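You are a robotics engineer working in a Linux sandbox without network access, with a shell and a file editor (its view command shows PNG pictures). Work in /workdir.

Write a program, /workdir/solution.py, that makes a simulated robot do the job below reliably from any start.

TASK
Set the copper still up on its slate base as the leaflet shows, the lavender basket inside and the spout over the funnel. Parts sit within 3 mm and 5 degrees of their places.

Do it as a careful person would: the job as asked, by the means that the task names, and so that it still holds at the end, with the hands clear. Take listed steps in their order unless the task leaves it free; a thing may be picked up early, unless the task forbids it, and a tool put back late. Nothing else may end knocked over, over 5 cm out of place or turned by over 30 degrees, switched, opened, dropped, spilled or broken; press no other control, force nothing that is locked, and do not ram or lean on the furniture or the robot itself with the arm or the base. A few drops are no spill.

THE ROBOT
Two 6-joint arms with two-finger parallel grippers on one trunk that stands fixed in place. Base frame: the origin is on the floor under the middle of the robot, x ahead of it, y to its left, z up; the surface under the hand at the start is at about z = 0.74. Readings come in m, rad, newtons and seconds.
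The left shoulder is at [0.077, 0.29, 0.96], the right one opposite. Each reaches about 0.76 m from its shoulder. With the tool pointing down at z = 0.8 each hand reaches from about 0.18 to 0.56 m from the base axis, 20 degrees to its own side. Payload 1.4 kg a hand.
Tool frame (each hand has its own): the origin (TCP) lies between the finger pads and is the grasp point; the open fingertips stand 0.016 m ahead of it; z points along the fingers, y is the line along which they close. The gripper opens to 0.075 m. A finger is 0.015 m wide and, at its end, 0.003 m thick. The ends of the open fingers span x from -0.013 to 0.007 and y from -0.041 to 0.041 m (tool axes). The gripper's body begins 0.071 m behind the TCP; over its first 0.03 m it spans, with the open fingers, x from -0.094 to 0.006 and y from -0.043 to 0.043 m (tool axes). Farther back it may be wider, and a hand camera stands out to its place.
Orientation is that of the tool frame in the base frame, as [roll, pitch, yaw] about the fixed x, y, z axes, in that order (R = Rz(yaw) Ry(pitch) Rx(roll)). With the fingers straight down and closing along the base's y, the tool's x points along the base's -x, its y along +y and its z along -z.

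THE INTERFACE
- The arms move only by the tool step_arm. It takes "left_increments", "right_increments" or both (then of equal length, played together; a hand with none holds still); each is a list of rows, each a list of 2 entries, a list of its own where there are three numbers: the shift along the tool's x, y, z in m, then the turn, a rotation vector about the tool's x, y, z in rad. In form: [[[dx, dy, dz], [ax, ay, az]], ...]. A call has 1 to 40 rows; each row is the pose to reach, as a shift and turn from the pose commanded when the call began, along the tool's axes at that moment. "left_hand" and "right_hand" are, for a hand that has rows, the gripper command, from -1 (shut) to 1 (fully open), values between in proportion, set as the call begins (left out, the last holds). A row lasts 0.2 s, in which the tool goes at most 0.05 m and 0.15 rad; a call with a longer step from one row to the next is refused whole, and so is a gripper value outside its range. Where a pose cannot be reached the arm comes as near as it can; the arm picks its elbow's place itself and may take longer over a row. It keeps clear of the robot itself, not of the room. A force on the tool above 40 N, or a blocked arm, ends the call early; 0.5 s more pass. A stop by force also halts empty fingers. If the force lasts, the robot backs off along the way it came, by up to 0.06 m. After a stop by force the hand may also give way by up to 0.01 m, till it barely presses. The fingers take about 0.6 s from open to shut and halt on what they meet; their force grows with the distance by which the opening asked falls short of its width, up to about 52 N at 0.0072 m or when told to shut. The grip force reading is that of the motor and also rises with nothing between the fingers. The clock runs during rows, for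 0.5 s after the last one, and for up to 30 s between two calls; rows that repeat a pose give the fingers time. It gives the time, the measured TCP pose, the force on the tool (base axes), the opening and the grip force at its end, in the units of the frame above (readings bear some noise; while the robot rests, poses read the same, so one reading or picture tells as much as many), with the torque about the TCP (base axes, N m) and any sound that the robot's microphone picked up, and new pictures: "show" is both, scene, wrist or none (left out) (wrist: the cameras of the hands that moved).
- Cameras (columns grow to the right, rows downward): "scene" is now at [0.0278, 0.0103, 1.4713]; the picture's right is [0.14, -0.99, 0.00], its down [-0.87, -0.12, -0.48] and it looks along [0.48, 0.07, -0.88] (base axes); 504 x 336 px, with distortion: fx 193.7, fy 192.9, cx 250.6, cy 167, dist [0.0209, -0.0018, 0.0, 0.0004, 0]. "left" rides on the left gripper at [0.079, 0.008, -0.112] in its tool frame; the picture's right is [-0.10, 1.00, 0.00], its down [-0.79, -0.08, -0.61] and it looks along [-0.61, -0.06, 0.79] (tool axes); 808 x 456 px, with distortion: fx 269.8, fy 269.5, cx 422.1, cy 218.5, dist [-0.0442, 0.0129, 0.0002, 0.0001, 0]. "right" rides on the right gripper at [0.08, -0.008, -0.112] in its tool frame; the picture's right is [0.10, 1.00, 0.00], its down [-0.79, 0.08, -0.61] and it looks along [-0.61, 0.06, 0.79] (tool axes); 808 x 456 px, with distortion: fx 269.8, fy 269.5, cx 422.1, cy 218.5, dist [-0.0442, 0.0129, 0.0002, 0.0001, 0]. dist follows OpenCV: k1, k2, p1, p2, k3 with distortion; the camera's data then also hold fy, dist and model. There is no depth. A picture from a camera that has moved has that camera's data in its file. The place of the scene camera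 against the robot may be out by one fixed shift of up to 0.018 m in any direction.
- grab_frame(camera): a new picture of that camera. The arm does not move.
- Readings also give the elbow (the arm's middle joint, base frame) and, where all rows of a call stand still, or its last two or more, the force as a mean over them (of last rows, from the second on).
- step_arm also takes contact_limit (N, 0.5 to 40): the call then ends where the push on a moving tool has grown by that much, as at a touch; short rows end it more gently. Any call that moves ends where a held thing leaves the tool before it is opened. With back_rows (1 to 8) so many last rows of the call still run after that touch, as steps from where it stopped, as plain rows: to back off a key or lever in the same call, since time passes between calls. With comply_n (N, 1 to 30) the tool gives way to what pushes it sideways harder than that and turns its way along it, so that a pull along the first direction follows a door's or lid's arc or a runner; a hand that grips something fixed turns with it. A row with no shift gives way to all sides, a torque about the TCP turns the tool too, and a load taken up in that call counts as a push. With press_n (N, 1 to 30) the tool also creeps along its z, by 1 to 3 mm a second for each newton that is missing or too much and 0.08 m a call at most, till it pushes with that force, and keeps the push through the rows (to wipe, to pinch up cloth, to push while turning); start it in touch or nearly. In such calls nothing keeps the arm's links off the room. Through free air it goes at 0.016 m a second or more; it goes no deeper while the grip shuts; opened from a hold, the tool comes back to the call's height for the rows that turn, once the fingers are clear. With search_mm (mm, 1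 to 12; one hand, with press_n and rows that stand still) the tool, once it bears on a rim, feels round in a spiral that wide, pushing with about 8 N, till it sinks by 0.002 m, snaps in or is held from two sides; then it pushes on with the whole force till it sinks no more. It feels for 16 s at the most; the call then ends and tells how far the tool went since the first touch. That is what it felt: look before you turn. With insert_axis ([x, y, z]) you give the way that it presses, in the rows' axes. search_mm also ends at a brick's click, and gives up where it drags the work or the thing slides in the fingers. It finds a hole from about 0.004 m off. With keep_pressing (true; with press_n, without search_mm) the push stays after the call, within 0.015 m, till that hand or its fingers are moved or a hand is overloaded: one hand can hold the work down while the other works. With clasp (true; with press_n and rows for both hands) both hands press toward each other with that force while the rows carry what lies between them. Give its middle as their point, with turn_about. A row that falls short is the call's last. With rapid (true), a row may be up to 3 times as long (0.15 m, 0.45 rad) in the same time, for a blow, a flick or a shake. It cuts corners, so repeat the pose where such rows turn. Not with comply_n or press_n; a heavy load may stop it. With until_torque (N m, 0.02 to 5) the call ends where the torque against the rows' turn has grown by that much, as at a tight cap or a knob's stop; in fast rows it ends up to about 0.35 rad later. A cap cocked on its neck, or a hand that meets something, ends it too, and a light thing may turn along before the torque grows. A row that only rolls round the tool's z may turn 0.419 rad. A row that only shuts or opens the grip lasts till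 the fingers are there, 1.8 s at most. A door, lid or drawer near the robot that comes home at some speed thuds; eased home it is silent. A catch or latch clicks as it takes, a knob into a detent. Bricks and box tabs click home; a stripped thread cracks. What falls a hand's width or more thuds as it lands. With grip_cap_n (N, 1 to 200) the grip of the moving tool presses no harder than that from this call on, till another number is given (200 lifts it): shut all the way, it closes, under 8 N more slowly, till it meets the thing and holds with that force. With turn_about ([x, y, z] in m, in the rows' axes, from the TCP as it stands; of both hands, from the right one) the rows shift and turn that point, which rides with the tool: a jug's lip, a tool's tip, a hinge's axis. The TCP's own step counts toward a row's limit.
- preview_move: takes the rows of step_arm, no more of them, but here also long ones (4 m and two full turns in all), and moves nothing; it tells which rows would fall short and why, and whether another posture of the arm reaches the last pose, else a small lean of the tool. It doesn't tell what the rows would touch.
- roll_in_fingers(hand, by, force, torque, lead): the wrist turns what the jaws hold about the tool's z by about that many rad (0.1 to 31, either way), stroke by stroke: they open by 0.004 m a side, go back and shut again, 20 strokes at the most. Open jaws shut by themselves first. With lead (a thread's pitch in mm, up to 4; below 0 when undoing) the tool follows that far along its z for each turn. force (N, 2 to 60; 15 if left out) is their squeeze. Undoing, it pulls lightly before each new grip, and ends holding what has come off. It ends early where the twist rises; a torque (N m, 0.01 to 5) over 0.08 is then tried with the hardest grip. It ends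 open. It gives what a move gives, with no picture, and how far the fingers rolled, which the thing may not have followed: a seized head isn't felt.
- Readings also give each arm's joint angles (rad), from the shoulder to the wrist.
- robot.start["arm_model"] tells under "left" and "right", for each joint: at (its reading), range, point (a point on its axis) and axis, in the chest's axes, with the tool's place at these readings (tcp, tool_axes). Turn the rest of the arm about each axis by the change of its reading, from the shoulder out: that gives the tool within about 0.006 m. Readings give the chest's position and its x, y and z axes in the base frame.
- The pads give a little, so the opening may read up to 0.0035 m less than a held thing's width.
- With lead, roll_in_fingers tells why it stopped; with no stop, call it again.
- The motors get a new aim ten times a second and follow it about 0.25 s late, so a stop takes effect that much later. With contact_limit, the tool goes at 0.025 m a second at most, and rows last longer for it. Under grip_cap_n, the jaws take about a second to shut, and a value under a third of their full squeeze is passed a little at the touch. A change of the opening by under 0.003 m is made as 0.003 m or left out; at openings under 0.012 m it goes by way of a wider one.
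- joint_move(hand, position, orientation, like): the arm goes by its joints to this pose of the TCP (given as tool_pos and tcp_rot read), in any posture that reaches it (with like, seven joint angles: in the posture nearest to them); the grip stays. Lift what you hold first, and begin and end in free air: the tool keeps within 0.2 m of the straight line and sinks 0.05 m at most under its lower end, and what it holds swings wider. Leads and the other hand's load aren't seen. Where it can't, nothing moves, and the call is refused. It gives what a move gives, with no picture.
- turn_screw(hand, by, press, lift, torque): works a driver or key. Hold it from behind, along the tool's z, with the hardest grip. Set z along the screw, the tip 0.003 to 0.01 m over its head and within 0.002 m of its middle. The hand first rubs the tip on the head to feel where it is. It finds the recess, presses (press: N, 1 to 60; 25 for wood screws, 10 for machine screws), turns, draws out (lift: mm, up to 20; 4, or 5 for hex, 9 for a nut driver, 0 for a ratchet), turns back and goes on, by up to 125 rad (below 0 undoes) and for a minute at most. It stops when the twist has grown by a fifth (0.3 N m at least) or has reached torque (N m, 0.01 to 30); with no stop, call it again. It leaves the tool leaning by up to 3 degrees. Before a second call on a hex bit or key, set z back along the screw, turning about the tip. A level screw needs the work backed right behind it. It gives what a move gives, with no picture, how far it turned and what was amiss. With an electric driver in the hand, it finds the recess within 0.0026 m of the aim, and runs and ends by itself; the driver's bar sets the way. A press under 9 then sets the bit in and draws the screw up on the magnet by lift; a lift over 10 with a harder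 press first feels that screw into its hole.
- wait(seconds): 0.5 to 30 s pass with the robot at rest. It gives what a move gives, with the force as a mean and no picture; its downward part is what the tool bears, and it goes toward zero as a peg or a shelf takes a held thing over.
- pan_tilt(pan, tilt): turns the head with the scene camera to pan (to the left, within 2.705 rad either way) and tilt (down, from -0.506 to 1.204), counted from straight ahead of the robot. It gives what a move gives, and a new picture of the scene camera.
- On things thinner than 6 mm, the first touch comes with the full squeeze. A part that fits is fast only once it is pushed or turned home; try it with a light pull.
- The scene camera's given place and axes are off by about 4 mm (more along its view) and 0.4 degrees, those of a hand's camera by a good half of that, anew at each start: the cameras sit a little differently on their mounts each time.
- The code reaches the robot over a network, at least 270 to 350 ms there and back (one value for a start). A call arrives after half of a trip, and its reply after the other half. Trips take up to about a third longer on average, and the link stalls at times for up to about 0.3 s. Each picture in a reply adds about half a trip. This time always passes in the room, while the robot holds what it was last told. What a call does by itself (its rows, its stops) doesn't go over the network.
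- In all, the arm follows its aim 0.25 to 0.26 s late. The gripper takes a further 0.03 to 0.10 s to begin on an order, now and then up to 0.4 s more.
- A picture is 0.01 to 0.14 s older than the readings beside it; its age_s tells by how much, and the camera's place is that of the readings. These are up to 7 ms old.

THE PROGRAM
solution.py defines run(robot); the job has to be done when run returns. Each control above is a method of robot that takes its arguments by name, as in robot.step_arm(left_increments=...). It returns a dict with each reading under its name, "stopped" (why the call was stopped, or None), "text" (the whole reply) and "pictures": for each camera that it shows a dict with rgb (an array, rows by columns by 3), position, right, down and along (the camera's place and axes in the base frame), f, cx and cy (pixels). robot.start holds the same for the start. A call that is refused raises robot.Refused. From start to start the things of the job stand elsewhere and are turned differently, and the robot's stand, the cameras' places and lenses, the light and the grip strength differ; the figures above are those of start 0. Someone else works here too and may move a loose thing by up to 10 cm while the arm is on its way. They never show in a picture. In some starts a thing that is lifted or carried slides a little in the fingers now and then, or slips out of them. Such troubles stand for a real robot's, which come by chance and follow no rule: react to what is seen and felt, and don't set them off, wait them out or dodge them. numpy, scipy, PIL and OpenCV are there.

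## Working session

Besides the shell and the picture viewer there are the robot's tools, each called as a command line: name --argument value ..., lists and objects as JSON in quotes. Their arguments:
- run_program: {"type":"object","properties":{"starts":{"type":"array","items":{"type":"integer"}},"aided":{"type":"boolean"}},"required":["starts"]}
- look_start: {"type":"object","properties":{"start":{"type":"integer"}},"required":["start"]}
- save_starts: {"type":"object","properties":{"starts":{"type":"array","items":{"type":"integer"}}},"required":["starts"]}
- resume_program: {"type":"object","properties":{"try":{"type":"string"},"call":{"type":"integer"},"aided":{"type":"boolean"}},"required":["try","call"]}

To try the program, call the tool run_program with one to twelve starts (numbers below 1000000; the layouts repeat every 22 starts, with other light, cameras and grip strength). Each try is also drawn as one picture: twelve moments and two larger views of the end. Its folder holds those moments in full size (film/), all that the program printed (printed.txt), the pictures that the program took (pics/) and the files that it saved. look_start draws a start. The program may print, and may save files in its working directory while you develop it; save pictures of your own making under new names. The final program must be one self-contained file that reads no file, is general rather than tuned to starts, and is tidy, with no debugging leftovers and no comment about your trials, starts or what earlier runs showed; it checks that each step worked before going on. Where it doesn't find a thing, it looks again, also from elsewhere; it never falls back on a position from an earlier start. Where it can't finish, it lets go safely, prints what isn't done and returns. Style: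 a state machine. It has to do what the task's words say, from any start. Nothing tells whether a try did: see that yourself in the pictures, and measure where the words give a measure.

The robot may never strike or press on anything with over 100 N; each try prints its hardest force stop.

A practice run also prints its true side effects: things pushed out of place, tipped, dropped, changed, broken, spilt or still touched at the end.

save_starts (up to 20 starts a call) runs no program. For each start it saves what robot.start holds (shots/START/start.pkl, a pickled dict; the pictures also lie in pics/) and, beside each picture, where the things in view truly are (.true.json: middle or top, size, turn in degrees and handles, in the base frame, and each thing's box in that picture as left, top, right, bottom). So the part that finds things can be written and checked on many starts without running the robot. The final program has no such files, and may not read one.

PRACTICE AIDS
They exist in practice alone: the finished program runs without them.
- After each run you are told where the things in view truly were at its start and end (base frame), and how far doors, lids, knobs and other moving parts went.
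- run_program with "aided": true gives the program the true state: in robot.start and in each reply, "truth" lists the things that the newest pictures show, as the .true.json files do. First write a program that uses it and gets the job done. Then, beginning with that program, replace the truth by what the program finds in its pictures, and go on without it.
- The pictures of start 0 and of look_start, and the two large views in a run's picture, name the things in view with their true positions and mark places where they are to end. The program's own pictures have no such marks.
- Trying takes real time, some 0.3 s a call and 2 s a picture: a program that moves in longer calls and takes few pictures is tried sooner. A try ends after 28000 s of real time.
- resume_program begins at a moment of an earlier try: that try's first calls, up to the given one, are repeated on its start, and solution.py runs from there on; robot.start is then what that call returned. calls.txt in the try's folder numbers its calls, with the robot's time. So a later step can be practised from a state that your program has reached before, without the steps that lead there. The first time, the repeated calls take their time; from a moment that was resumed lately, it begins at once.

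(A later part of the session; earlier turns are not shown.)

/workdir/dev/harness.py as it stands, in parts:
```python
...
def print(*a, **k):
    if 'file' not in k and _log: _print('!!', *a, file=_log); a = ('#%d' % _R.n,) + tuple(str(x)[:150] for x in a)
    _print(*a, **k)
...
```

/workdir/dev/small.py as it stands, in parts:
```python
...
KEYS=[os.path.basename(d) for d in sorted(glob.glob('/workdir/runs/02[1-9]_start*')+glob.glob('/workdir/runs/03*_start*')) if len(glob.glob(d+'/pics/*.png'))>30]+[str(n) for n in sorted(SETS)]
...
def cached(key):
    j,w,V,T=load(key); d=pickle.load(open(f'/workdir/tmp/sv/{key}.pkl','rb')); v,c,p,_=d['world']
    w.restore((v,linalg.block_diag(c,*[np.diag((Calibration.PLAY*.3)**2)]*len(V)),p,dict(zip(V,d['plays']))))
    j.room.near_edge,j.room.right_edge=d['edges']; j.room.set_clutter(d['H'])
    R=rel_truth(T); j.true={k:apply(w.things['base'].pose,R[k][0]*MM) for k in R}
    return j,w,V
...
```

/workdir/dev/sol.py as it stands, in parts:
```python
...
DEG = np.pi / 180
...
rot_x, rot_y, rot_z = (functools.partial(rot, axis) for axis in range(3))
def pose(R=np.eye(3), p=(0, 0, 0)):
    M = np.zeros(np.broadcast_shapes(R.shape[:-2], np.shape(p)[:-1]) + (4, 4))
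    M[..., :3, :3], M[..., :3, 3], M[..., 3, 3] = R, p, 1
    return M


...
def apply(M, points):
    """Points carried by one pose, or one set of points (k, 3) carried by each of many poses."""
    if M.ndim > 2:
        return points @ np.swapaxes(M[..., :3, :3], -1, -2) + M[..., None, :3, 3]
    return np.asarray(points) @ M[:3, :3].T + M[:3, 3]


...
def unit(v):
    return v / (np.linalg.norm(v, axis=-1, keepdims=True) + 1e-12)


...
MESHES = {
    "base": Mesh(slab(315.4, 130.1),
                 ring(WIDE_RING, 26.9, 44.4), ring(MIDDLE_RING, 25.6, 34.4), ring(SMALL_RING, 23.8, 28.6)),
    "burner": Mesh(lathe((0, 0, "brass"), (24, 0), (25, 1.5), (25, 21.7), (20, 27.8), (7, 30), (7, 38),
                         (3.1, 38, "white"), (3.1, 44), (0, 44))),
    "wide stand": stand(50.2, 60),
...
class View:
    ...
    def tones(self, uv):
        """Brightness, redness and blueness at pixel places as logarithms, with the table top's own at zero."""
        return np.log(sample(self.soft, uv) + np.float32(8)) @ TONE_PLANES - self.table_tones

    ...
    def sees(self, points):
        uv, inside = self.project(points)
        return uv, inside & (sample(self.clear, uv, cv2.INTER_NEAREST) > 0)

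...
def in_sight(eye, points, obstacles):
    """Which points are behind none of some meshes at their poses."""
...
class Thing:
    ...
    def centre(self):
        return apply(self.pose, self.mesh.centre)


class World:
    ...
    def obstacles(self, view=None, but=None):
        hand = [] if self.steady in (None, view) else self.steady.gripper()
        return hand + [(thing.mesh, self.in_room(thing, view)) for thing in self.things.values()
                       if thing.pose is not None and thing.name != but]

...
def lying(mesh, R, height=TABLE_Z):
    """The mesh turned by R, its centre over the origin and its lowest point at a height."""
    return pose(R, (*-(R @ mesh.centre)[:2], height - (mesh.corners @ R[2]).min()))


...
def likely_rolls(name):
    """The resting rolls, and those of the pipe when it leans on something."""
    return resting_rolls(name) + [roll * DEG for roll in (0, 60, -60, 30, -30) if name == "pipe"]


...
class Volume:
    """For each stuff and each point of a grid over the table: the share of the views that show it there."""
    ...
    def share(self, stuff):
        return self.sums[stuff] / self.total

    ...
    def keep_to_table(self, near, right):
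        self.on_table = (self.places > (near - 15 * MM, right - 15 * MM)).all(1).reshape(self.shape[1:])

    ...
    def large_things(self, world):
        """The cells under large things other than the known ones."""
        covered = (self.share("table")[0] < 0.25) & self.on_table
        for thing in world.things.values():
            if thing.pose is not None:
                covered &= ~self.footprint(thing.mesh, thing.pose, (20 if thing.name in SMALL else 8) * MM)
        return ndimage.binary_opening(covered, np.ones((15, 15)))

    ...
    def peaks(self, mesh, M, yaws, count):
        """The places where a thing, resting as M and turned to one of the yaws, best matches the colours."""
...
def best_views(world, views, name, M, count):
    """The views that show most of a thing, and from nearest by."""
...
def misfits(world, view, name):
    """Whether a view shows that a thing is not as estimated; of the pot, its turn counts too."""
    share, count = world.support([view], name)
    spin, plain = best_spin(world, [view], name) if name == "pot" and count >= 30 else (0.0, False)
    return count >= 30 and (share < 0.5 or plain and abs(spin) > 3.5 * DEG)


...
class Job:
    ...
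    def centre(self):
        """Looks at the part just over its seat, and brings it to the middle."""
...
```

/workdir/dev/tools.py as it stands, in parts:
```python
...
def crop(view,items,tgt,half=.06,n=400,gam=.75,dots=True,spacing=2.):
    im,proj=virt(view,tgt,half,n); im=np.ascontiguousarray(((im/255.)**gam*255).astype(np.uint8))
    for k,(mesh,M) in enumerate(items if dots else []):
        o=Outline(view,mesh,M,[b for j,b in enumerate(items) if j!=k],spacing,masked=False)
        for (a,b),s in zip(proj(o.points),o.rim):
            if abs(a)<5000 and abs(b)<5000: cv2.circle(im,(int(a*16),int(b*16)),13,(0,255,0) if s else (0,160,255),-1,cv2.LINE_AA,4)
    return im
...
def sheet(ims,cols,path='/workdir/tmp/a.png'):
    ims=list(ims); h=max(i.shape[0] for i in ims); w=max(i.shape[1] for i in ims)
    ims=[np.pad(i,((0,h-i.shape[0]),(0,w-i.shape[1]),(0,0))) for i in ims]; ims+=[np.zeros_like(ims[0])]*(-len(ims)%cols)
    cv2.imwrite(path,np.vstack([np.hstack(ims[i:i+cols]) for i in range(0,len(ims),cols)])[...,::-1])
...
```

```bash
cd /workdir && cat src/30* src/70*; cat dev/small.py tmp/sm2.py tmp/t1.py
```

```text
# ---------------------------------------------------------------- shapes (mm)

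FINGER_SECTIONS = (
    (-60, (6.1, 1.1), (8.8, 21.7), (-88.3, 25.7), -79.8), (-50, (5.6, 1.4), (9, 20.1), (-72.8, 23.7), -61.1),
    (-40, (5.4, 1.6), (8.7, 16.5), (-56.3, 18.8), -44.5), (-30, (5.4, 1.3), (8.7, 12.3), (-43.7, 14.9), -36.5),
    (-20, (5.6, 0.8), (8.5, 8.3), (-34.7, 10.5), -30.2), (-10, (5.8, 0.3), (8, 5.6), (-26.1, 6.9), -24.2),
    (0, (6.1, 0.1), (7.9, 4.1), (-17.3, 5.1), -17.7), (8, (6.1, -0.1), (7.7, 2.8), (-9.6, 3.7), -10.9),
    (14.8, (5.8, -0.1), (6.8, 2.1), (-3.4, 2.5), -4.5))
FINGERS = {side: Mesh(loft([[(x, side * y, z) for x, y in (a, b, c, (d, 0))][::side]
                            for z, a, b, c, d in FINGER_SECTIONS], "iron")) for side in (1, -1)}
PALM = Mesh(box((-94, -44, -100), (10, 44, -60), "iron"))


def stand(radius, height):
    inner = radius - 4.1
    legs = [box((inner + 0.8, -8, 12), (radius - 0.7, 8, height - 12.5), "iron", pose(rot_z(k * 90 * DEG)))
            for k in range(4)]
    return Mesh(lathe((inner, 0, "iron"), (radius, 0), (radius, 12.5), (inner, 12.5), (inner, 0)),
                lathe((inner, height - 13, "iron"), (radius, height - 13), (radius, height), (inner + 1.1, height),
                      (inner, height - 1.5), (inner, height - 13)), *legs)


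def ring(x, inner, outer):
    return lathe((inner, 18, "brass"), (outer, 18), (outer - 1.3, 26), (inner + 1.1, 26), (inner, 18), at=shift(x * MM))


def slab(length, width):
    corners = np.array([(-1, -1), (1, -1), (1, 1), (-1, 1)])
    return loft([[(*xy, z) for xy in corners * (length / 2 - bevel, width / 2 - bevel)]
                 for bevel, z in ((2, 0), (0, 2), (0, 16.6), (1.4, 18))], "slate")


def drilled(x):
    return lathe((0, 19, "hole"), (7, 19), (7, 20.1), (0, 20.1), sides=16, at=shift(x * MM))


WIDE_RING, MIDDLE_RING, SMALL_RING = -92.5, 47.5, 119.6
PEG = ((0, -13, "brass"), (3, -13), (5, -9), (5, 0), (10.4, 0), (10.4, 5))
HOLES = (2.5, 62.5, 132.5)
MESHES = {
    "base": Mesh(slab(315.4, 130.1),
                 ring(WIDE_RING, 26.9, 44.4), ring(MIDDLE_RING, 25.6, 34.4), ring(SMALL_RING, 23.8, 28.6)),
    "burner": Mesh(lathe((0, 0, "brass"), (24, 0), (25, 1.5), (25, 21.7), (20, 27.8), (7, 30), (7, 38),
                         (3.1, 38, "white"), (3.1, 44), (0, 44))),
    "wide stand": stand(50.2, 60),
    "boiler": Mesh(lathe((0, 0, "copper"), (44.2, 0), (44.2, 8), (50.9, 8), (53.8, 15.7), (55, 29.8), (52, 44),
                         (44, 55), (34.5, 60), (34.5, 62), (28.8, 62), (28.8, 77), (25.6, 77, "inside"),
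                         (25.6, 20), (0, 20))),
    "basket": Mesh(lathe((0, 0, "steel"), (21.6, 0), (23.9, 3.3), (23.9, 33.7), (28, 33.7), (28, 35.8),
                         (23.4, 35.8, "lavender"), (3.9, 40.2, "brass"), (3.9, 44.8), (6.9, 44.8), (6.9, 56.8),
                         (5, 59), (0, 59))),
    "dome": Mesh(lathe((0, 40, "inside"), (31, 30), (31, 0, "copper"), (34, 0), (34, 16.8), (40, 24), (42, 32.8),
                       (39, 43), (28, 53), (11.5, 63), (11.5, 83), (8.7, 83, "inside"), (6.8, 77), (6.8, 60), (0, 60))),
    "flask": Mesh(lathe((0, 0, "glass"), (22, 0), (22.1, 8.8, "navy"), (22.1, 25.7, "glass"), (22, 30.7), (11.5, 43),
                        (11.5, 55), (7.9, 55, "inside"), (7.9, 35), (0, 35))),
    "funnel": Mesh(lathe((2.8, 0, "white"), (4.2, 0), (6.1, 3.8), (6.1, 13.5), (11.5, 13.5), (20, 24.7), (20.2, 30.8, "navy"),
                         (20.3, 34), (18.3, 34, "white"), (18.4, 25.2), (3.9, 14.8, "inside"), (2.8, 0))),
    "tall stand": stand(40.2, 90),
    "pot": Mesh(lathe((0, 0, "copper"), (34, 0), (34, 8), (41, 8), (41, 65.8), (37.8, 65.8, "inside"),
                      (37.8, 15), (0, 15)),
                lathe((0, 50, "brass"), (11.5, 50), (11.5, 90), (8.6, 90, "inside"), (6.7, 84), (6.7, 70), (0, 70)),
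                bent_tube((40, 23.7), (72, 20.6), (72, 8.8), 5.6, 3.3, "brass", 12)),
    "pipe": Mesh(lathe(*PEG, (9.5, 5), (9.5, 40), (6.3, 40, "inside"), (4.7, 36), (4.7, 20), (0, 20), sides=32),
                 bent_tube((7, 25), (140, 5.9), (140, -23), 13, 6, "copper"),
                 lathe(*PEG, (0, 5), sides=32, at=shift(140 * MM, 0, -25 * MM))),
    "thermometer": Mesh(lathe((0, 0, "steel"), (1.8, 0), (3.6, 4), (3.6, 14, "cork"), (9, 14), (9.4, 26),
                              (6, 26, "white"), (6, 58.8), (4, 62), (0, 62), sides=24)),
    "block": Mesh(box((-162.5, -24, 0), (162.5, 24, 20), "oak"), box((-157.5, -20, 20), (-117.5, 20, 45), "oak"),
                  *map(drilled, HOLES)),
}
MASS = {"burner": 0.07, "wide stand": 0.19, "boiler": 0.33, "basket": 0.07, "dome": 0.12, "flask": 0.045, "funnel": 0.02,
        "tall stand": 0.19, "pot": 0.26, "pipe": 0.1, "thermometer": 0.02}
# ---------------------------------------------------------------- moving an arm

class Trouble(Exception):
    """A step did not go as planned."""


class Arm:
    """Drives one arm by true tool poses, and makes up for the lag of its soft joints."""

    LONGEST_STEP, LOADED_STEP, WIDEST_TURN, MOST_ROWS = 0.04, 0.024, 0.12, 40
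    FRICTION = np.array([1.7, 5.6, 3.2, 2.6, 2.2, 3.0]) * 1e-3  # rad by which each joint trails its motion
    GIVE = np.array([12.5, 12.5, 12.5, 55, 50, 50]) * 1e-3  # rad per N m
    REVERSAL, MOST_BIAS = 0.006, np.repeat([8 * MM, 0.03], 3)

    def __init__(self, robot, room, hand):
        self.robot, self.room, self.world, self.hand = robot, room, room.world, hand
        self.calibration = self.world.arms[hand]
        self.command = tool_pose(robot.start, hand)
        self.drag, self.bias = np.zeros((2, 6))
        self.read(robot.start)

    def read(self, reply):
        self.q = solve_joints(self.hand, tool_pose(reply, self.hand))[0]
        self.gap = reply[self.hand + "_finger_gap"]
        self.picture = reply["pictures"].get(self.hand)
        self.refresh()

    def refresh(self):
        thing = self.held()
        self.calibration.payload = () if thing is None else ((6, MASS[thing.name], apply(thing.pose, thing.mesh.mass_centre)),)
        self.tool = self.calibration.frames(self.q, self.calibration.play)[-1]
        self.world.tools[self.hand] = self.tool
        self.room.set_arm(self.hand, self.tool, self.gap, self.load())

    def held(self):
        return next((thing for thing in self.world.things.values() if thing.holder == self.hand), None)

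    def load(self):
        thing = self.held()
        if thing is None:
            return None
        return np.column_stack([apply(thing.pose, thing.mesh.spheres[:, :3]), thing.mesh.spheres[:, 3]])

    def view(self):
        return View(self.calibration, self.picture, self.q, self.gap)

    def send(self, poses, picture=False, gap=None):
        """Plays commanded poses, one to a row."""
        options = {} if gap is None else {self.hand + "_hand": float(np.clip(2 * gap / FULL_GAP - 1, -1, 1))}
        for first in range(0, len(poses), self.MOST_ROWS):
            part = poses[first:first + self.MOST_ROWS]
            rows = [[M[:3, 3].tolist(), turn_vector(M[:3, :3]).tolist()] for M in inverse(self.command) @ part]
            if picture and first + len(part) == len(poses):
                options["show"] = "wrist"
            try:
                reply = self.robot.step_arm(**{self.hand + "_increments": rows}, **options)
            except self.robot.Refused as refusal:
                raise Trouble(f"a move was refused: {refusal}") from None
            self.read(reply)
            halt = reply["stopped"] or next((reply[key] for key in reply if "out of reach" in key), None)
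            self.command = tool_pose(reply, self.hand) if halt else part[-1]
            if halt:
                self.drag, self.bias = np.zeros((2, 6))
                raise Trouble(f"the {self.hand} arm was halted: {halt}")

    def play(self, joints, steps, rest, **options):
        """Goes through commanded joint angles, at most a step's length in each row, and rests there."""
        joints = np.vstack([solve_joints(self.hand, self.command)[0], np.clip(joints, JOINT_LOW + 0.01, JOINT_HIGH - 0.01)])
        fine = np.arange(4 * len(joints) - 3) / 4
        joints, steps = interpolate(fine, np.arange(len(joints)), joints), np.repeat(steps * np.ones(len(joints) - 1), 4)
        poses = forward(self.hand, joints)
        moves = inverse(poses[:-1]) @ poses[1:]
        rows = np.maximum(np.linalg.norm(moves[:, :3, 3], axis=1) / steps,
                          np.linalg.norm(turn_vector(moves[:, :3, :3]), axis=1) / self.WIDEST_TURN)
        clock = np.r_[0, np.cumsum(rows + 1e-9)]
        ticks = np.r_[np.linspace(0, clock[-1], int(clock[-1]) + 2)[1:], [clock[-1]] * rest]
        self.send(forward(self.hand, interpolate(ticks, clock, joints)), **options)

    def follow(self, tools, steps, rest=1, free=True, **options):
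        """Goes through true tool poses. The commands lead by the expected lag; a free move improves its estimate."""
        last, commands = self.q, []
        for q in map(self.calibration.joints_for, tools):
            self.drag += (np.sign(q - last) - self.drag) * (1 - np.exp(-np.abs(q - last) / self.REVERSAL))
            self.bias *= np.exp(-np.abs(q - last).max() / 0.3)
            sag = self.GIVE * weight_torques(link_frames(self.hand, q), self.calibration.payload)
            commands.append(nudged(forward(self.hand, q + self.FRICTION * self.drag - sag), self.bias))
            last = q
        self.play(solve_joints(self.hand, np.array(commands))[0], steps, rest, **options)
        if free:
            miss = offset(forward(self.hand, self.q), forward(self.hand, last))
            self.bias = np.clip(self.bias + 0.6 * miss, -self.MOST_BIAS, self.MOST_BIAS)

    def line(self, goal, step=10 * MM, start=None, **options):
        """Goes straight to a tool pose; by way of a start, if one is given."""
        first = self.tool if start is None else start
        way = offset(first, goal)
        shares = np.linspace(0, 1, int(np.linalg.norm(way[:3]) / 0.01) + 2)[start is None:]
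        self.follow([nudged(first, share * way) for share in shares], step, **options)

    def miss(self, goal, points):
        """How far points of the tool frame are from where they would be at a pose."""
        return apply(self.tool, points) - apply(goal, points)

    def error(self, goal, points=np.zeros(3)):
        """One length for the miss of some points, whose height counts half, and for the turn."""
        swing = np.linalg.norm(offset(self.tool, goal)[3:])
        return max(np.linalg.norm(self.miss(goal, points) * (1, 1, 0.5), axis=-1).max(), 0.05 * swing)

    def home_in(self, goal, tolerance, points, tries):
        """Corrects till some points of the tool frame are near enough to their places."""
        for _ in range(tries):
            if self.error(goal, points) > tolerance:
                self.line(goal)

    def travel(self, goal, gap=None, skip=(), picture=False):
        """Goes to a tool pose on a path that is clear of all known things."""
        path = self.room.path(self.hand, self.tool, goal, max(self.gap, gap or 0), self.load(), skip)
        if path is None:
            raise Trouble(f"the {self.hand} arm finds no free way")
        tools, clearance = path
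        longest = self.LONGEST_STEP if self.held() is None else self.LOADED_STEP
        steps = np.clip(0.9 * ndimage.minimum_filter1d(clearance, 3), 12 * MM, longest)
        self.follow(tools[1:], steps[1:], rest=2, gap=gap, picture=picture)

    def swing(self, goal, picture=False):
        """Goes by the joints to a pose of the readings, high above the table."""
        self.play([solve_joints(self.hand, goal)[0]], self.LONGEST_STEP, 2, picture=picture)

    def stay(self, **options):
        self.send(self.command[None], **options)

    def grip(self, gap):
        self.stay(gap=gap)

    def relax(self):
        """Takes the command back to where the arm is, so that it presses on nothing."""
        self.play([self.q], self.LONGEST_STEP, 0)
        self.drag, self.bias = np.zeros((2, 6))

    def parked(self):
        return self.error(PARK[self.hand]) < 0.02

    def park(self):
        if not self.parked():
            self.travel(PARK[self.hand])


def interpolate(at, places, rows):
    return np.column_stack([np.interp(at, places, column) for column in np.transpose(rows)])
"""small.py [cache|eval] : margins of the small-part finder over all saved surveys"""
from surveytest import *
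import sol
from multiprocessing import Pool
exec(os.environ.get('PATCH',''))
KEYS=[os.path.basename(d) for d in sorted(glob.glob('/workdir/runs/02[1-9]_start*')+glob.glob('/workdir/runs/03*_start*')) if len(glob.glob(d+'/pics/*.png'))>30]+[str(n) for n in sorted(SETS)]
def load(key):
    j=offline_job(); w=j.world
    if key.isdigit(): n=int(key); V=survey(n,w); T=alltruth(n)
    else: n=int(key.split('start')[1]); V=run_views(key,w); T=truth(n)
    return j,w,V,T
def cache(key):
    if os.path.exists(f'/workdir/tmp/sv/{key}.pkl'): return
    j,w,V,T=load(key); locate_base(w,V); j.map_table(V)
    pickle.dump(dict(world=bare(w),edges=(j.room.near_edge,j.room.right_edge),H=j.room.heights,plays=[v.play for v in V]),open(f'/workdir/tmp/sv/{key}.pkl','wb'))
def cached(key):
    j,w,V,T=load(key); d=pickle.load(open(f'/workdir/tmp/sv/{key}.pkl','rb')); v,c,p,_=d['world']
    w.restore((v,linalg.block_diag(c,*[np.diag((Calibration.PLAY*.3)**2)]*len(V)),p,dict(zip(V,d['plays']))))
    j.room.near_edge,j.room.right_edge=d['edges']; j.room.set_clutter(d['H'])
    R=rel_truth(T); j.true={k:apply(w.things['base'].pose,R[k][0]*MM) for k in R}
    return j,w,V
def evaluate(key):
    j,w,V=cached(key); out=[]; poses={k:w.things[k].pose for k in SMALL}
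    for k in SMALL: w.things[k].pose=None
    V=[v for v in V if not misfits(w,v,'base')]
    vol=Volume(V); vol.keep_to_table(j.room.near_edge,j.room.right_edge); between=Volume(V,w.obstacles()); between.on_table=vol.on_table
    between.barred=ndimage.binary_dilation(vol.large_things(w),iterations=2)
    for name in SMALL:
        mesh=MESHES[name]; rows=[]; before=w.snapshot(); rk=racked(w,name)
        for i,M in enumerate(rk+list(candidates(between,name,likely_rolls(name)))):
            ch=best_views(w,V,name,M,5)
            if not ch: continue
            w.put(name,M,[3.5*MM,3.5*MM,3*MM,6*DEG,6*DEG,(4 if mesh.radius>.08 else 12)*DEG],about=mesh.centre); w.fit(ch,[name],(3,2),search=True)
            s,c=w.support(ch,name); rows.append((i-len(rk),np.linalg.norm(apply(M,mesh.centre)-j.true.get(name,0))*1e3,np.linalg.norm(w.things[name].centre()-j.true.get(name,0))*1e3,s,c,colour_match(w,ch,name),len(ch),*w.things[name].centre()))
            w.restore(before)
        out.append((key,name,np.array(rows)))
        if poses[name] is not None and name in j.true and np.linalg.norm(apply(poses[name],mesh.centre)-j.true[name])<.01:
            w.things[name].pose=poses[name]
            if name!='pipe': between.barred|=between.footprint(mesh,poses[name])
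    return out
if __name__=='__main__':
    with Pool(2,maxtasksperchild=4) as p:
        if sys.argv[1]=='cache': p.map(cache,KEYS,1)
        else: pickle.dump(sum(p.map(evaluate,KEYS,1),[]),open('/workdir/tmp/small.pkl','wb'))
from tools import *
D=pickle.load(open('/workdir/tmp/small.pkl','rb')); P=[]
for name in SMALL:
    ranks=[]; ts=[]; fs=[]; notes=[]
    for key,k,r in D:
        if k!=name: continue
        sc=r[:,3]*np.minimum(1,r[:,4]/40)+.5*r[:,5]; ok=r[:,2]<5; near=r[:,2]<16; far=r[:,2]>30
        t=sc[ok].max() if ok.any() else 0; f=sc[far].max() if far.any() else 0
        ranks.append(r[near,0].min() if near.any() else 99); ts.append(t); fs.append(f)
        if ok.any(): i=np.flatnonzero(ok)[sc[ok].argmax()]; P.append((SMALL.index(name),1,*r[i,3:7]))
        if far.any(): i=np.flatnonzero(far)[sc[far].argmax()]; P.append((SMALL.index(name),0,*r[i,3:7]))
        if t<.95 or f>.72 or ranks[-1]>2: notes.append('%s t%.2f(near %.2f) f%.2f%s r%d'%(key.replace('_start','/'),t,sc[near].max(initial=0),f,r[i,3:6].round(2).tolist() if f>.72 else '',ranks[-1]))
    print(name,len(ts),'ranks',collections.Counter(int(x) for x in ranks),'true',np.percentile(ts,(0,5,10,50)),'false',np.percentile(fs,(50,90,100))); print('   ','; '.join(notes))
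P=np.array(P); sheet([scatter(P[P[:,0]==k,2]*np.minimum(1,P[P[:,0]==k,3]/40),P[P[:,0]==k,4],P[P[:,0]==k,1],SMALL[k]+' edge vs colour (red true)',lim=((0,1),(0,1))) for k in range(3)],3)
from surveytest import *
import sol
key=sys.argv[1]; j=offline_job(); w=j.world; V=run_views(key,w); T=truth(int(key.split('start')[1]))
locate_base(w,V); vols={}
f0=Job.find
def f(s,name,volume,views,*a,**k):
    vols[name]=volume; return f0(s,name,volume,views,*a,**k)
Job.find=f
j.map_table(V); name='thermometer'; vol=vols[name]
print('found',w.things[name].pose is not None and w.things[name].centre(),'true',T[name]['centre'])
for M in candidates(vol,name,likely_rolls(name)): print(apply(M,MESHES[name].centre),end=' ')
c=np.array(T[name]['centre']); print(); ims=[]
for k,v in enumerate(V):
    uv,ok=v.sees(c[None]); vis=in_sight(v.eye,c[None],w.obstacles(but=name))[0]
    if ok[0]: print(k,v.hand,v.eye,'vis',vis,uv[0]); ims.append(crop(v,[],c,.06,200,dots=False))
if w.things[name].pose is not None:
    for v in best_views(w,V,name,w.things[name].pose,4): ims.append(crop(v,items(w,v),w.things[name].centre(),.06,200))
    ch=best_views(w,V,name,w.things[name].pose,5); print(len(ch),w.support(ch,name),colour_match(w,ch,name))
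ims.append(cv2.resize(np.dstack([(vol.share(s)[0]*255).astype(np.uint8) for s in ('table','white','oak')])[:50,50:130],(320,200),interpolation=cv2.INTER_NEAREST)[:,60:260])
sheet(ims,6)
```

```bash
cd /workdir && cat tmp/tr4.py; grep -n "SHOULDER" src/* | head; ./py tmp/tr4.py 025 026 027 2>&1 | tail -30; cat src/60*
```

```text
# true landing error, radial/tangential from the placing arm's shoulder, and along the tool's axes
from tools import *
import re
D=collections.defaultdict(list)
for r in sorted(sum([glob.glob(f'/workdir/runs/{p}*') for p in sys.argv[1:]],[])):
    L=open(r+'/log.txt').read(); B=None
    for m in re.finditer(r'CHECK ([a-z ]+) #(\d+)[^\n]*\n +SITS',L):
        k,n=m.group(1),int(m.group(2)); o=pickle.load(open(r+'/obs%04d.pkl'%n,'rb')); T=o['truth']; B=T.get('base',B)
        if k not in T or B is None or T[k]['tilt']>3: continue
        Bm=o['after'][2]['base'][0]; Bt=up(*B['centre'][:2],heading(Bm[:3,0])/DEG); c=MESHES[k].centre.copy()
        yaw=(T[k]['yaw']-B['yaw'])*DEG if k=='pot' else 0
        e=(np.array(T[k]['centre'])-apply(Bt@SEATS[k].pose@pose(rot_z(yaw)),c))[:2]*1e3
        M=o['after'][2][k][0]; est=(apply(M,c*(k=='pipe'))-apply(Bm@SEATS[k].pose,c*(k=='pipe')))[:2]*1e3
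        rad=unit(M[:2,3]-(.077,.29*(1 if o['hand']=='left' else -1))); tan=np.array([-rad[1],rad[0]])*(1 if o['hand']=='left' else -1)
        if np.linalg.norm(e)<4: D[k].append([e@rad,e@tan,est@rad,est@tan])
A=[]
for k,v in D.items():
    v=np.array(v); A.append(v); print('%-12s'%k,len(v),'true',v[:,:2].mean(0),v[:,:2].std(0),'est',v[:,2:].mean(0),v[:,2:].std(0))
A=np.vstack(A); print(A.mean(0),A.std(0))
src/10_kinematics.py:3:SHOULDER = {"left": np.array([0.06, 0.3, 0.96]), "right": np.array([0.06, -0.3, 0.96])}
src/10_kinematics.py:18:    for k, origin in enumerate((SHOULDER[hand], (0.02, 0, 0), (0, 0, UPPER_ARM), FOREARM, (0, 0, WRIST), (0, 0, 0))):
src/10_kinematics.py:30:    wrist = M[..., :3, 3] - R @ HAND - SHOULDER[hand]
burner       24 true [ 0.32 -0.42] [0.68 0.82] est [ 0.2  -0.15] [0.72 0.93]
wide stand   24 true [ 0.46 -0.5 ] [0.71 0.58] est [ 0.47 -0.23] [0.67 0.45]
boiler       25 true [ 0.67 -0.56] [0.8  0.63] est [ 0.3  -0.34] [0.55 0.5 ]
basket       25 true [ 0.68 -0.61] [0.65 0.78] est [ 0.65 -0.31] [0.69 0.63]
dome         28 true [ 0.89 -0.58] [0.9 0.9] est [ 0.4  -0.11] [0.98 0.67]
flask        24 true [ 0.55 -0.58] [0.51 0.66] est [ 0.62 -0.36] [0.52 0.43]
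funnel       23 true [0.61 0.18] [0.63 0.64] est [0.73 0.32] [0.58 0.81]
tall stand   23 true [0.38 0.2 ] [0.83 0.78] est [ 0.65 -0.01] [0.63 0.63]
pot          28 true [ 1.17 -0.22] [0.78 0.76] est [ 0.71 -0.07] [0.77 0.66]
pipe         23 true [0.61 0.22] [0.65 0.58] est [ 0.43 -0.15] [0.55 0.69]
thermometer  22 true [1.08 0.22] [0.64 0.68] est [ 0.38 -0.09] [0.76 1.07]
[ 0.68 -0.26  0.51 -0.14] [0.77 0.8  0.71 0.72]
# ---------------------------------------------------------------- room for the arms

def finger_spheres():
    """Rows of x, y, z and radius that fill the finger on the +y side of a shut hand."""
    levels, fronts, thicknesses, backs = np.transpose([(z, b[0], c[1], d) for z, _, b, c, d in FINGER_SECTIONS])
    rows, z = [], levels[-1] - 1.4
    while z > -55:
        front, radius, back = (np.interp(z, levels, row) for row in (fronts, thicknesses / 2, backs))
        count = int((front - back) / max(1.9 * radius, 4)) + 1
        rows += [(x, radius, z, radius) for x in np.linspace(back + radius, front - radius, count)]
        z -= max(1.5 * radius, 4)
    return np.array(rows) * MM


FINGER_SPHERES = finger_spheres()
HAND_SPHERES = MM * np.array(
    [(x, y, z, 18) for x in (-82, -55, -28, -2) for y in (-32, -11, 11, 32) for z in (-75, -92)]
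    + [(-44, 0, z, 38) for z in (-115, -145, -175, -200)] + [(83, 0, -120, 30), (52, 0, -120, 20), (22, 0, -115, 20)])
LINK_SPHERES = {3: MM * np.array([(0, 0, z, 46) for z in (0, 37, 74)] + [(-30, 0, 60, 44), (-60, 0, 74, 45)]),
                2: MM * np.array([(0, 0, 0, 58)] + [(-60, 0, z, 52) for z in (10, 60, 110, 160, 205)]),
                1: MM * np.array([(0, 0, 200, 58)])}
GUARDED_FINGER = MM * np.array([(3, 1, 11, 10), (-6, -3, -10, 21), (-21, -7, -30, 30), (0, 10, -37, 15), (0, 19, -57, 14),
                                (-43, -4, -58, 36), (-84, 13, -61, 19)])
GUARDED_HAND = MM * np.array([(-14, 19, -77, 29), (-75, 24, -82, 25), (87, 0, -119, 22), (-45, 0, -172, 37)])
FAR = 60 * MM
PARK = {"left": pose(pointing_down(35 * DEG, 12 * DEG), (0.245, 0.45, 1.02)),
        "right": pose(pointing_down(0, 12 * DEG), (0.27, -0.32, 1.03))}


def finger_points(gaps, spheres=FINGER_SPHERES):
    """In the tool frame, for each gap: the centres of both fingers' spheres; and their radii."""
    one = spheres[:, :3] + np.multiply.outer(np.asarray(gaps) / 2, Y)[..., None, :]
    return np.concatenate([one, one * (1, -1, 1)], -2), np.tile(spheres[:, 3], 2)


def trunk_distance(points):
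    """From points to the robot's deck, mast and shoulders."""
    x, y, z = np.moveaxis(points, -1, 0)
    deck = np.hypot(np.maximum(x - DECK_FRONT, 0), np.maximum(z - DECK_TOP, 0))
    shoulder = np.hypot(np.hypot(x - 0.06, np.abs(y) - 0.3), np.maximum(z - 0.978, 0)) - 0.055
    return np.minimum(np.minimum(deck, shoulder), np.hypot(x, y) - 0.05)


def guard_clearances(calibration, q, gaps):
    """For true joint angles: how far the robot, which goes by its readings, is from refusing to come nearer to itself."""
    tools = forward(calibration.hand, q - calibration.values[:6])
    spheres = finger_points(gaps, GUARDED_FINGER), finger_points(0.0, GUARDED_HAND)
    return np.min([(trunk_distance(apply(tools, centres)) - radii).min(1) for centres, radii in spheres], 0)


def body(calibration, tools, q, gaps, load=None, rough=False):
    """An arm as spheres at each of many tool poses: centres, radii, and how many are of the fingers and the load."""
    fingers, radii = finger_points(gaps, FINGER_SPHERES[::4] + (0, 0, 0, 1.5 * MM) if rough else FINGER_SPHERES)
    if load is not None:
        fingers = np.concatenate([fingers, np.broadcast_to(load[:, :3], (len(tools), len(load), 3))], 1)
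        radii = np.r_[radii, load[:, 3]]
    frames = link_frames(calibration.hand, q)
    centres = [apply(tools, fingers), apply(tools, HAND_SPHERES[:, :3])]
    centres += [apply(calibration.seat() @ frames[k], spheres[:, :3]) for k, spheres in LINK_SPHERES.items()]
    others = [spheres[:, 3] for spheres in (HAND_SPHERES, *LINK_SPHERES.values())]
    return np.concatenate(centres, 1), np.concatenate([radii, *others]), len(radii)


def other(hand):
    return HANDS[1 - HANDS.index(hand)]


class Room:
    """What an arm has to keep clear of: table, wall, its stand, clutter, the known things and the other arm."""

    def __init__(self, world):
        self.world = world
        self.near_edge, self.right_edge = 0.15, -0.25
        self.clutter = self.heights = None
        self.bodies = {}
        self.floor, self.ghosts = TABLE_Z, []

    def set_clutter(self, heights):
        self.heights = heights
        cells = np.argwhere(heights[::2, ::2, None] > np.arange(0, 0.3, 2 * Volume.CELL)) * 2 * Volume.CELL
        self.clutter = Field(cells + (*TABLE_AREA[0], TABLE_Z), 2 * Volume.CELL, FAR) if len(cells) else None

    def open_places(self):
        """Points just over the table, all over the part of it that is free of tall things."""
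        cells = np.argwhere(self.heights[::8, ::8] <= Volume.LOW_CLUTTER) * 8 * Volume.CELL + TABLE_AREA[0]
        cells = cells[(cells > (self.near_edge, self.right_edge)).all(1) & (cells[:, 0] < 0.72)]
        return np.column_stack([cells, np.full(len(cells), TABLE_Z + 25 * MM)])

    def set_arm(self, hand, tool, gap, load=None):
        calibration = self.world.arms[hand]
        centres, radii, _ = body(calibration, tool[None], calibration.solve(tool[None])[0], [gap], load)
        self.bodies[hand] = np.float32(centres[0]), np.float32(radii)

    @contextlib.contextmanager
    def arms_parked(self, hands=HANDS):
        actual = dict(self.bodies)
        for hand in hands:
            self.set_arm(hand, PARK[hand], 0.0)
        try:
            yield
        finally:
            self.bodies = actual

    @contextlib.contextmanager
    def wary_of(self, names, ghosts):
        """Keeps the arms above things that may be anywhere, and off meshes at poses where these may still be."""
        heights = [np.ptp(MESHES[name].corners @ rot_x(roll)[2]) for name in names for roll in likely_rolls(name)]
        self.floor, self.ghosts = TABLE_Z + max(heights), ghosts
        try:
            yield
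        finally:
            self.floor, self.ghosts = TABLE_Z, []

    def distances(self, points, radii, skip=(), beside=None):
        """From spheres to all but the table and the things to skip; beside names an arm that is in the way."""
        points, radii = np.float32(points), np.broadcast_to(np.float32(radii), points.shape[:-1])
        wall = points[..., 1] - min(-0.48, self.right_edge - 0.18)
        distance = np.minimum(np.minimum(wall, trunk_distance(points)), FAR + radii)
        if self.clutter is not None:
            distance = np.minimum(distance, self.clutter(points) - 3 * MM)
        standing = [(thing.mesh, thing.pose) for thing in self.world.things.values()
                    if thing.pose is not None and thing.holder is None and thing.name not in skip]
        for mesh, M in standing + self.ghosts:
            corners = apply(M, mesh.corners)
            near = within_box(points, distance, corners.min(0), corners.max(0))
            distance[near] = np.minimum(distance[near], mesh.distance(apply(inverse(M), points[near])))
        if beside in self.bodies:
            centres, sizes = self.bodies[beside]
            near = within_box(points, distance, (centres - sizes[:, None]).min(0), (centres + sizes[:, None]).max(0))
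            for group in (sizes < 6 * MM, (sizes >= 6 * MM) & (sizes < 25 * MM), sizes >= 25 * MM):
                found, k = cKDTree(centres[group]).query(points[near])
                distance[near] = np.minimum(distance[near], found - sizes[group][k])
        return distance - radii

    def clearances(self, hand, tools, gaps, skip=(), load=None, rough=False):
        """For each tool pose: fingers to the table, fingers and load to all else, the rest of the arm to all."""
        calibration, gaps = self.world.arms[hand], np.broadcast_to(gaps, len(tools))
        q = calibration.solve(tools)[0]
        centres, radii, count = body(calibration, tools, q, gaps, load, rough)
        height, distance = centres[..., 2] - radii - self.floor, self.distances(centres, radii, skip, other(hand))
        rest = np.minimum(np.minimum(height, distance)[:, count:].min(1), guard_clearances(calibration, q, gaps) + MM)
        return np.column_stack([height[:, :count].min(1), distance[:, :count].min(1), rest])

    def path(self, hand, start, goal, gap, load=None, skip=()):
        """Tool poses from start to goal with the clearance at each, or None. A load is carried low."""
        best = None
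        for lanes, bearing in ((0, 0), (4, np.pi / 2), (4, 0))[load is not None:]:
            tools, ends = self.lattice(hand, start, goal, lanes, bearing)
            shape, tools = tools.shape[:3], tools.reshape(-1, 4, 4)
            margin, clearance = self.world.arms[hand].solve(tools)[1], np.full(len(tools), -1.0)
            reached = margin > min(0.04, *margin[ends] - 0.01)
            clearance[reached] = self.clearances(hand, tools[reached], gap, skip, load, rough=True).min(1)
            wanted = 40 * MM if load is None else 28 * MM
            toll = 1 + 30 * np.maximum(1 - clearance / wanted, 0) ** 3 + 20 * np.maximum(0.2 - margin, 0)
            if load is not None:
                toll += 12 * (tools[:, 2, 3] - tools[:, 2, 3].min())
            least = min(8 * MM, clearance[ends[0]] - 1.5 * MM, max(clearance[ends[1]] - 1.5 * MM, -6 * MM))
            route = cheapest_route(tools, np.where(reached & (clearance > least), toll, np.inf), shape, *ends)
            if route is not None:
                best = smoothed(tools[route]), clearance[route]
                if lanes or clearance[route].min() > min(20 * MM, *clearance[ends] - 3 * MM):
                    break
        return best

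    def lattice(self, hand, start, goal, lanes, bearing):
        """Tool poses by progress, lane and height between two poses, and the indices of these two.

        The lanes are set off at a bearing to the way.
        """
        calibration, (a, b) = self.world.arms[hand], (start[:3, 3], goal[:3, 3])
        q0, q1 = calibration.solve(np.array([start, goal]))[0]
        count = int(max(np.linalg.norm((b - a)[:2]) / 0.016, np.abs(q1 - q0).max() / 0.12)) + 3
        progress = np.linspace(0, 1, count)[:, None]
        R = (calibration.seat() @ forward(hand, q0 + progress * (q1 - q0)))[:, :3, :3]
        low, high = sorted((a[2], b[2]))
        heights = np.r_[low - 0.036, low - 0.018, np.linspace(low, high, int((high - low) / 0.018) + 2),
                        np.arange(high + 0.016, max(high + 0.1, 1.13), 0.018)]
        aside = np.arange(-lanes, lanes + 1)[:, None] * 0.028 * rot_z(heading(b - a) + bearing)[:, 0]
        places = ((a + progress * (b - a))[:, None] + aside)[:, :, None] * (1, 1, 0) + heights[:, None] * Z
        ends = [(k, lanes, np.abs(heights - z).argmin()) for k, z in ((0, a[2]), (count - 1, b[2]))]
        return pose(R[:, None, None], places), np.ravel_multi_index(np.transpose(ends), places.shape[:3])


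def within_box(points, reach, low, high):
    outside = np.maximum(np.abs(points - np.float32(high + low) / 2) - np.float32(high - low) / 2, 0)
    return np.square(outside) @ np.ones(3, np.float32) < np.square(np.maximum(reach, 1e-3))


def cheapest_route(tools, toll, shape, first, last):
    """The indices of the cheapest way through a lattice of poses, or None."""
    cells = np.argwhere(np.isfinite(toll).reshape(shape))
    sources, targets = [], []
    for step in itertools.product((0, 1), (-1, 0, 1), (-1, 0, 1)):
        inside = ((cells + step >= 0) & (cells + step < shape)).all(1) & any(step)
        sources.append(np.ravel_multi_index(cells[inside].T, shape))
        targets.append(np.ravel_multi_index((cells[inside] + step).T, shape))
    i, j = np.concatenate(sources), np.concatenate(targets)
    length = np.linalg.norm(tools[i, :3] * (0.05, 0.05, 0.05, 1) - tools[j, :3] * (0.05, 0.05, 0.05, 1), axis=(1, 2))
    cost = (length + 1e-6) * (toll[i] + toll[j])
    graph = sparse.csr_matrix((cost[np.isfinite(cost)], (i[np.isfinite(cost)], j[np.isfinite(cost)])), (len(toll),) * 2)
    before, route = sparse.csgraph.dijkstra(graph, indices=first, return_predecessors=True)[1], [last]
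    while route[-1] != first:
        route.append(before[route[-1]])
        if route[-1] < 0:
            return None
    return route[::-1]


def smoothed(tools):
    tools = tools.copy()
    tools[1:-1, :3, 3] = (tools[:-2, :3, 3] + 3 * tools[1:-1, :3, 3] + tools[2:, :3, 3]) / 5
    return tools
```

```bash
cd /workdir && ls tmp/sv | wc -l && cat > tmp/rk.py <<'E'
# rank of the true place among colour peaks for the small parts
from small import *
def between_of(j,w,V):
    V=[v for v in V if not misfits(w,v,'base')]
    vol=Volume(V); vol.keep_to_table(j.room.near_edge,j.room.right_edge); b=Volume(V,w.obstacles()); b.on_table=vol.on_table
    b.barred=ndimage.binary_dilation(vol.large_things(w),iterations=2); return b,V
if __name__=='__main__':
  for key in sys.argv[1:]:
    j,w,V=cached(key)
    for k in ('thermometer',): w.things[k].pose=None
    b,V=between_of(j,w,V); name='thermometer'; mesh=MESHES[name]
    print(key,'edges',j.room.near_edge,j.room.right_edge,'true',j.true[name],[r/DEG for r in likely_rolls(name)])
    for roll in likely_rolls(name):
        P=b.peaks(mesh,lying(mesh,rot_x(roll)),np.arange(0,360,15)*DEG,30)
        print([(round(float(s),2),round(np.linalg.norm(apply(M,mesh.centre)-j.true[name])*1e3)) for s,M in P])
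    c=j.true[name]; ims=[]
    for k,v in enumerate(V):
        uv,ok=v.sees(c[None]); vis=in_sight(v.eye,c[None],w.obstacles(but=name))[0]
        if ok[0]: print(k,v.hand,v.eye,'vis',vis,uv[0]); ims.append(crop(v,[],c,.07,240,dots=False))
    for s in ('table','white','oak'):
        ims.append(cv2.resize(np.dstack([(b.share(s)[l]*255).astype(np.uint8) for l in (0,0,1)])[:60,60:120],(240,240),interpolation=cv2.INTER_NEAREST))
    sheet(ims,5)
E
time ./py tmp/rk.py 027_start106
```

```text
61
027_start106 edges 0.16 -0.408 true [ 0.19 -0.23  0.75] [np.float64(96.0)]
[(0.32, 629), (0.31, 361), (0.31, 609), (0.31, 266), (0.3, 632), (0.3, 454), (0.3, 393), (0.29, 290), (0.29, 223), (0.29, 600), (0.28, 433), (0.28, 138), (0.28, 5), (0.28, 247), (0.28, 174), (0.28, 270), (0.28, 59), (0.28, 31), (0.28, 442), (0.28, 251), (0.27, 341), (0.27, 640), (0.27, 160), (0.27, 310), (0.27, 98), (0.27, 110), (0.27, 250), (0.27, 648), (0.27, 61), (0.26, 413)]
2 left [0.2  0.05 1.08] vis True [215.14  69.5 ]
3 left [0.26 0.13 1.08] vis True [184.54 156.23]
10 right [ 0.27 -0.2   1.05] vis True [294.26  43.49]
11 right [ 0.18 -0.09  1.08] vis True [280.58   7.43]
real	0m12.710s
user	0m11.350s
sys	0m0.561s
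```

View /workdir/tmp/a.png

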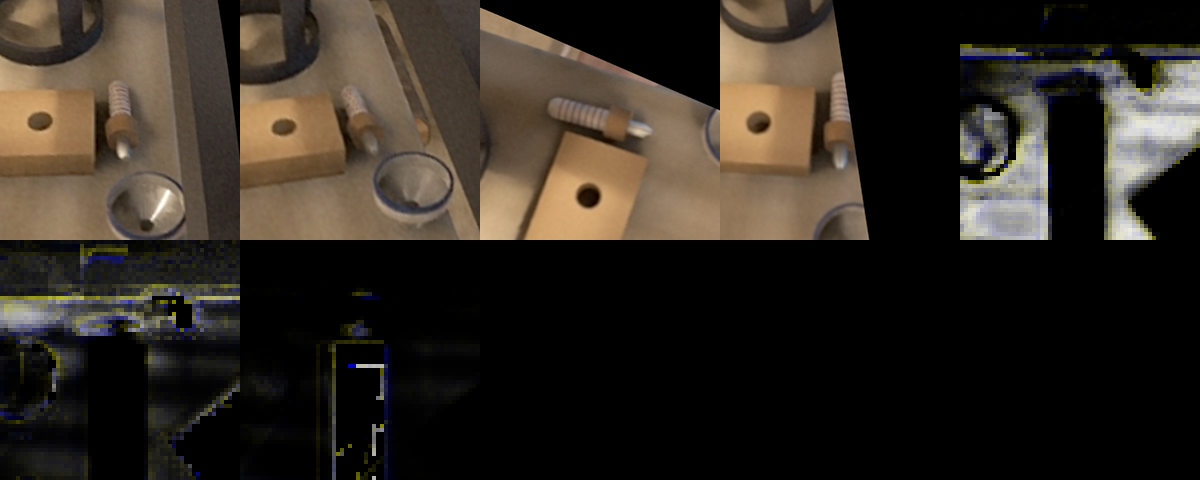

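```bash
cd /workdir && cat > tmp/ck.py <<'E'
# tones of the thermometer's and funnel's stuffs; also caches the 'between' sums
from small import *
def f(key):
    j,w,V=cached(key); out=[]
    for name in ('thermometer','funnel'):
        t=w.things[name]
        if t.pose is None or name not in j.true or np.linalg.norm(t.centre()-j.true[name])>.005: continue
        m=t.mesh; c=m.quads.mean(1)
        for v in best_views(w,V,name,t.pose,5):
            P=apply(t.pose,c); n=m.normal@t.pose[:3,:3].T; d=unit(v.eye-P)
            uv,ok=v.sees(P); ok&=((n*d).sum(1)>.5); ok[ok]=in_sight(v.eye,P[ok],w.obstacles())
            for s in set(m.stuff[ok]):
                sel=ok&(m.stuff==s)&(m.area>np.percentile(m.area[m.stuff==s],40)-1e-12)
                if sel.any(): out+= [(key,name,s,x) for x in v.tones(uv[sel])]
    return out
if __name__=='__main__':
    with Pool(2,maxtasksperchild=6) as p: R=sum(p.map(f,KEYS,1),[])
    pickle.dump(R,open('/workdir/tmp/ck.pkl','wb'))
    for name,s in sorted({(r[1],r[2]) for r in R}):
        a=np.array([r[3] for r in R if r[1]==name and r[2]==s]); print(name,s,len(a),np.percentile(a,(5,25,50,75,95),axis=0).T.round(2).tolist())
E
time ./py tmp/ck.py
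```

```text
funnel inside 787 [[-1.53, -1.14, -0.91, -0.72, -0.46], [-0.09, -0.03, -0.01, 0.02, 0.07], [-0.12, -0.02, 0.04, 0.08, 0.28]]
funnel navy 14041 [[-0.83, -0.57, -0.43, -0.32, -0.19], [-0.15, -0.09, -0.07, -0.04, -0.01], [0.15, 0.22, 0.27, 0.33, 0.43]]
funnel white 13921 [[-0.77, -0.36, -0.14, 0.0, 0.18], [-0.08, -0.06, -0.04, -0.03, 0.01], [0.02, 0.08, 0.1, 0.13, 0.2]]
thermometer cork 3051 [[-1.26, -0.78, -0.53, -0.3, -0.13], [0.11, 0.16, 0.19, 0.21, 0.24], [-0.33, -0.24, -0.21, -0.17, -0.07]]
thermometer steel 4149 [[-0.62, -0.35, -0.1, 0.11, 0.35], [-0.14, -0.09, -0.06, -0.02, 0.03], [0.0, 0.08, 0.14, 0.18, 0.26]]
thermometer white 3620 [[-0.45, -0.13, 0.08, 0.24, 0.4], [-0.1, -0.06, -0.02, 0.01, 0.05], [0.04, 0.1, 0.13, 0.16, 0.22]]
real	1m20.203s
user	2m27.429s
sys	0m4.570s
```

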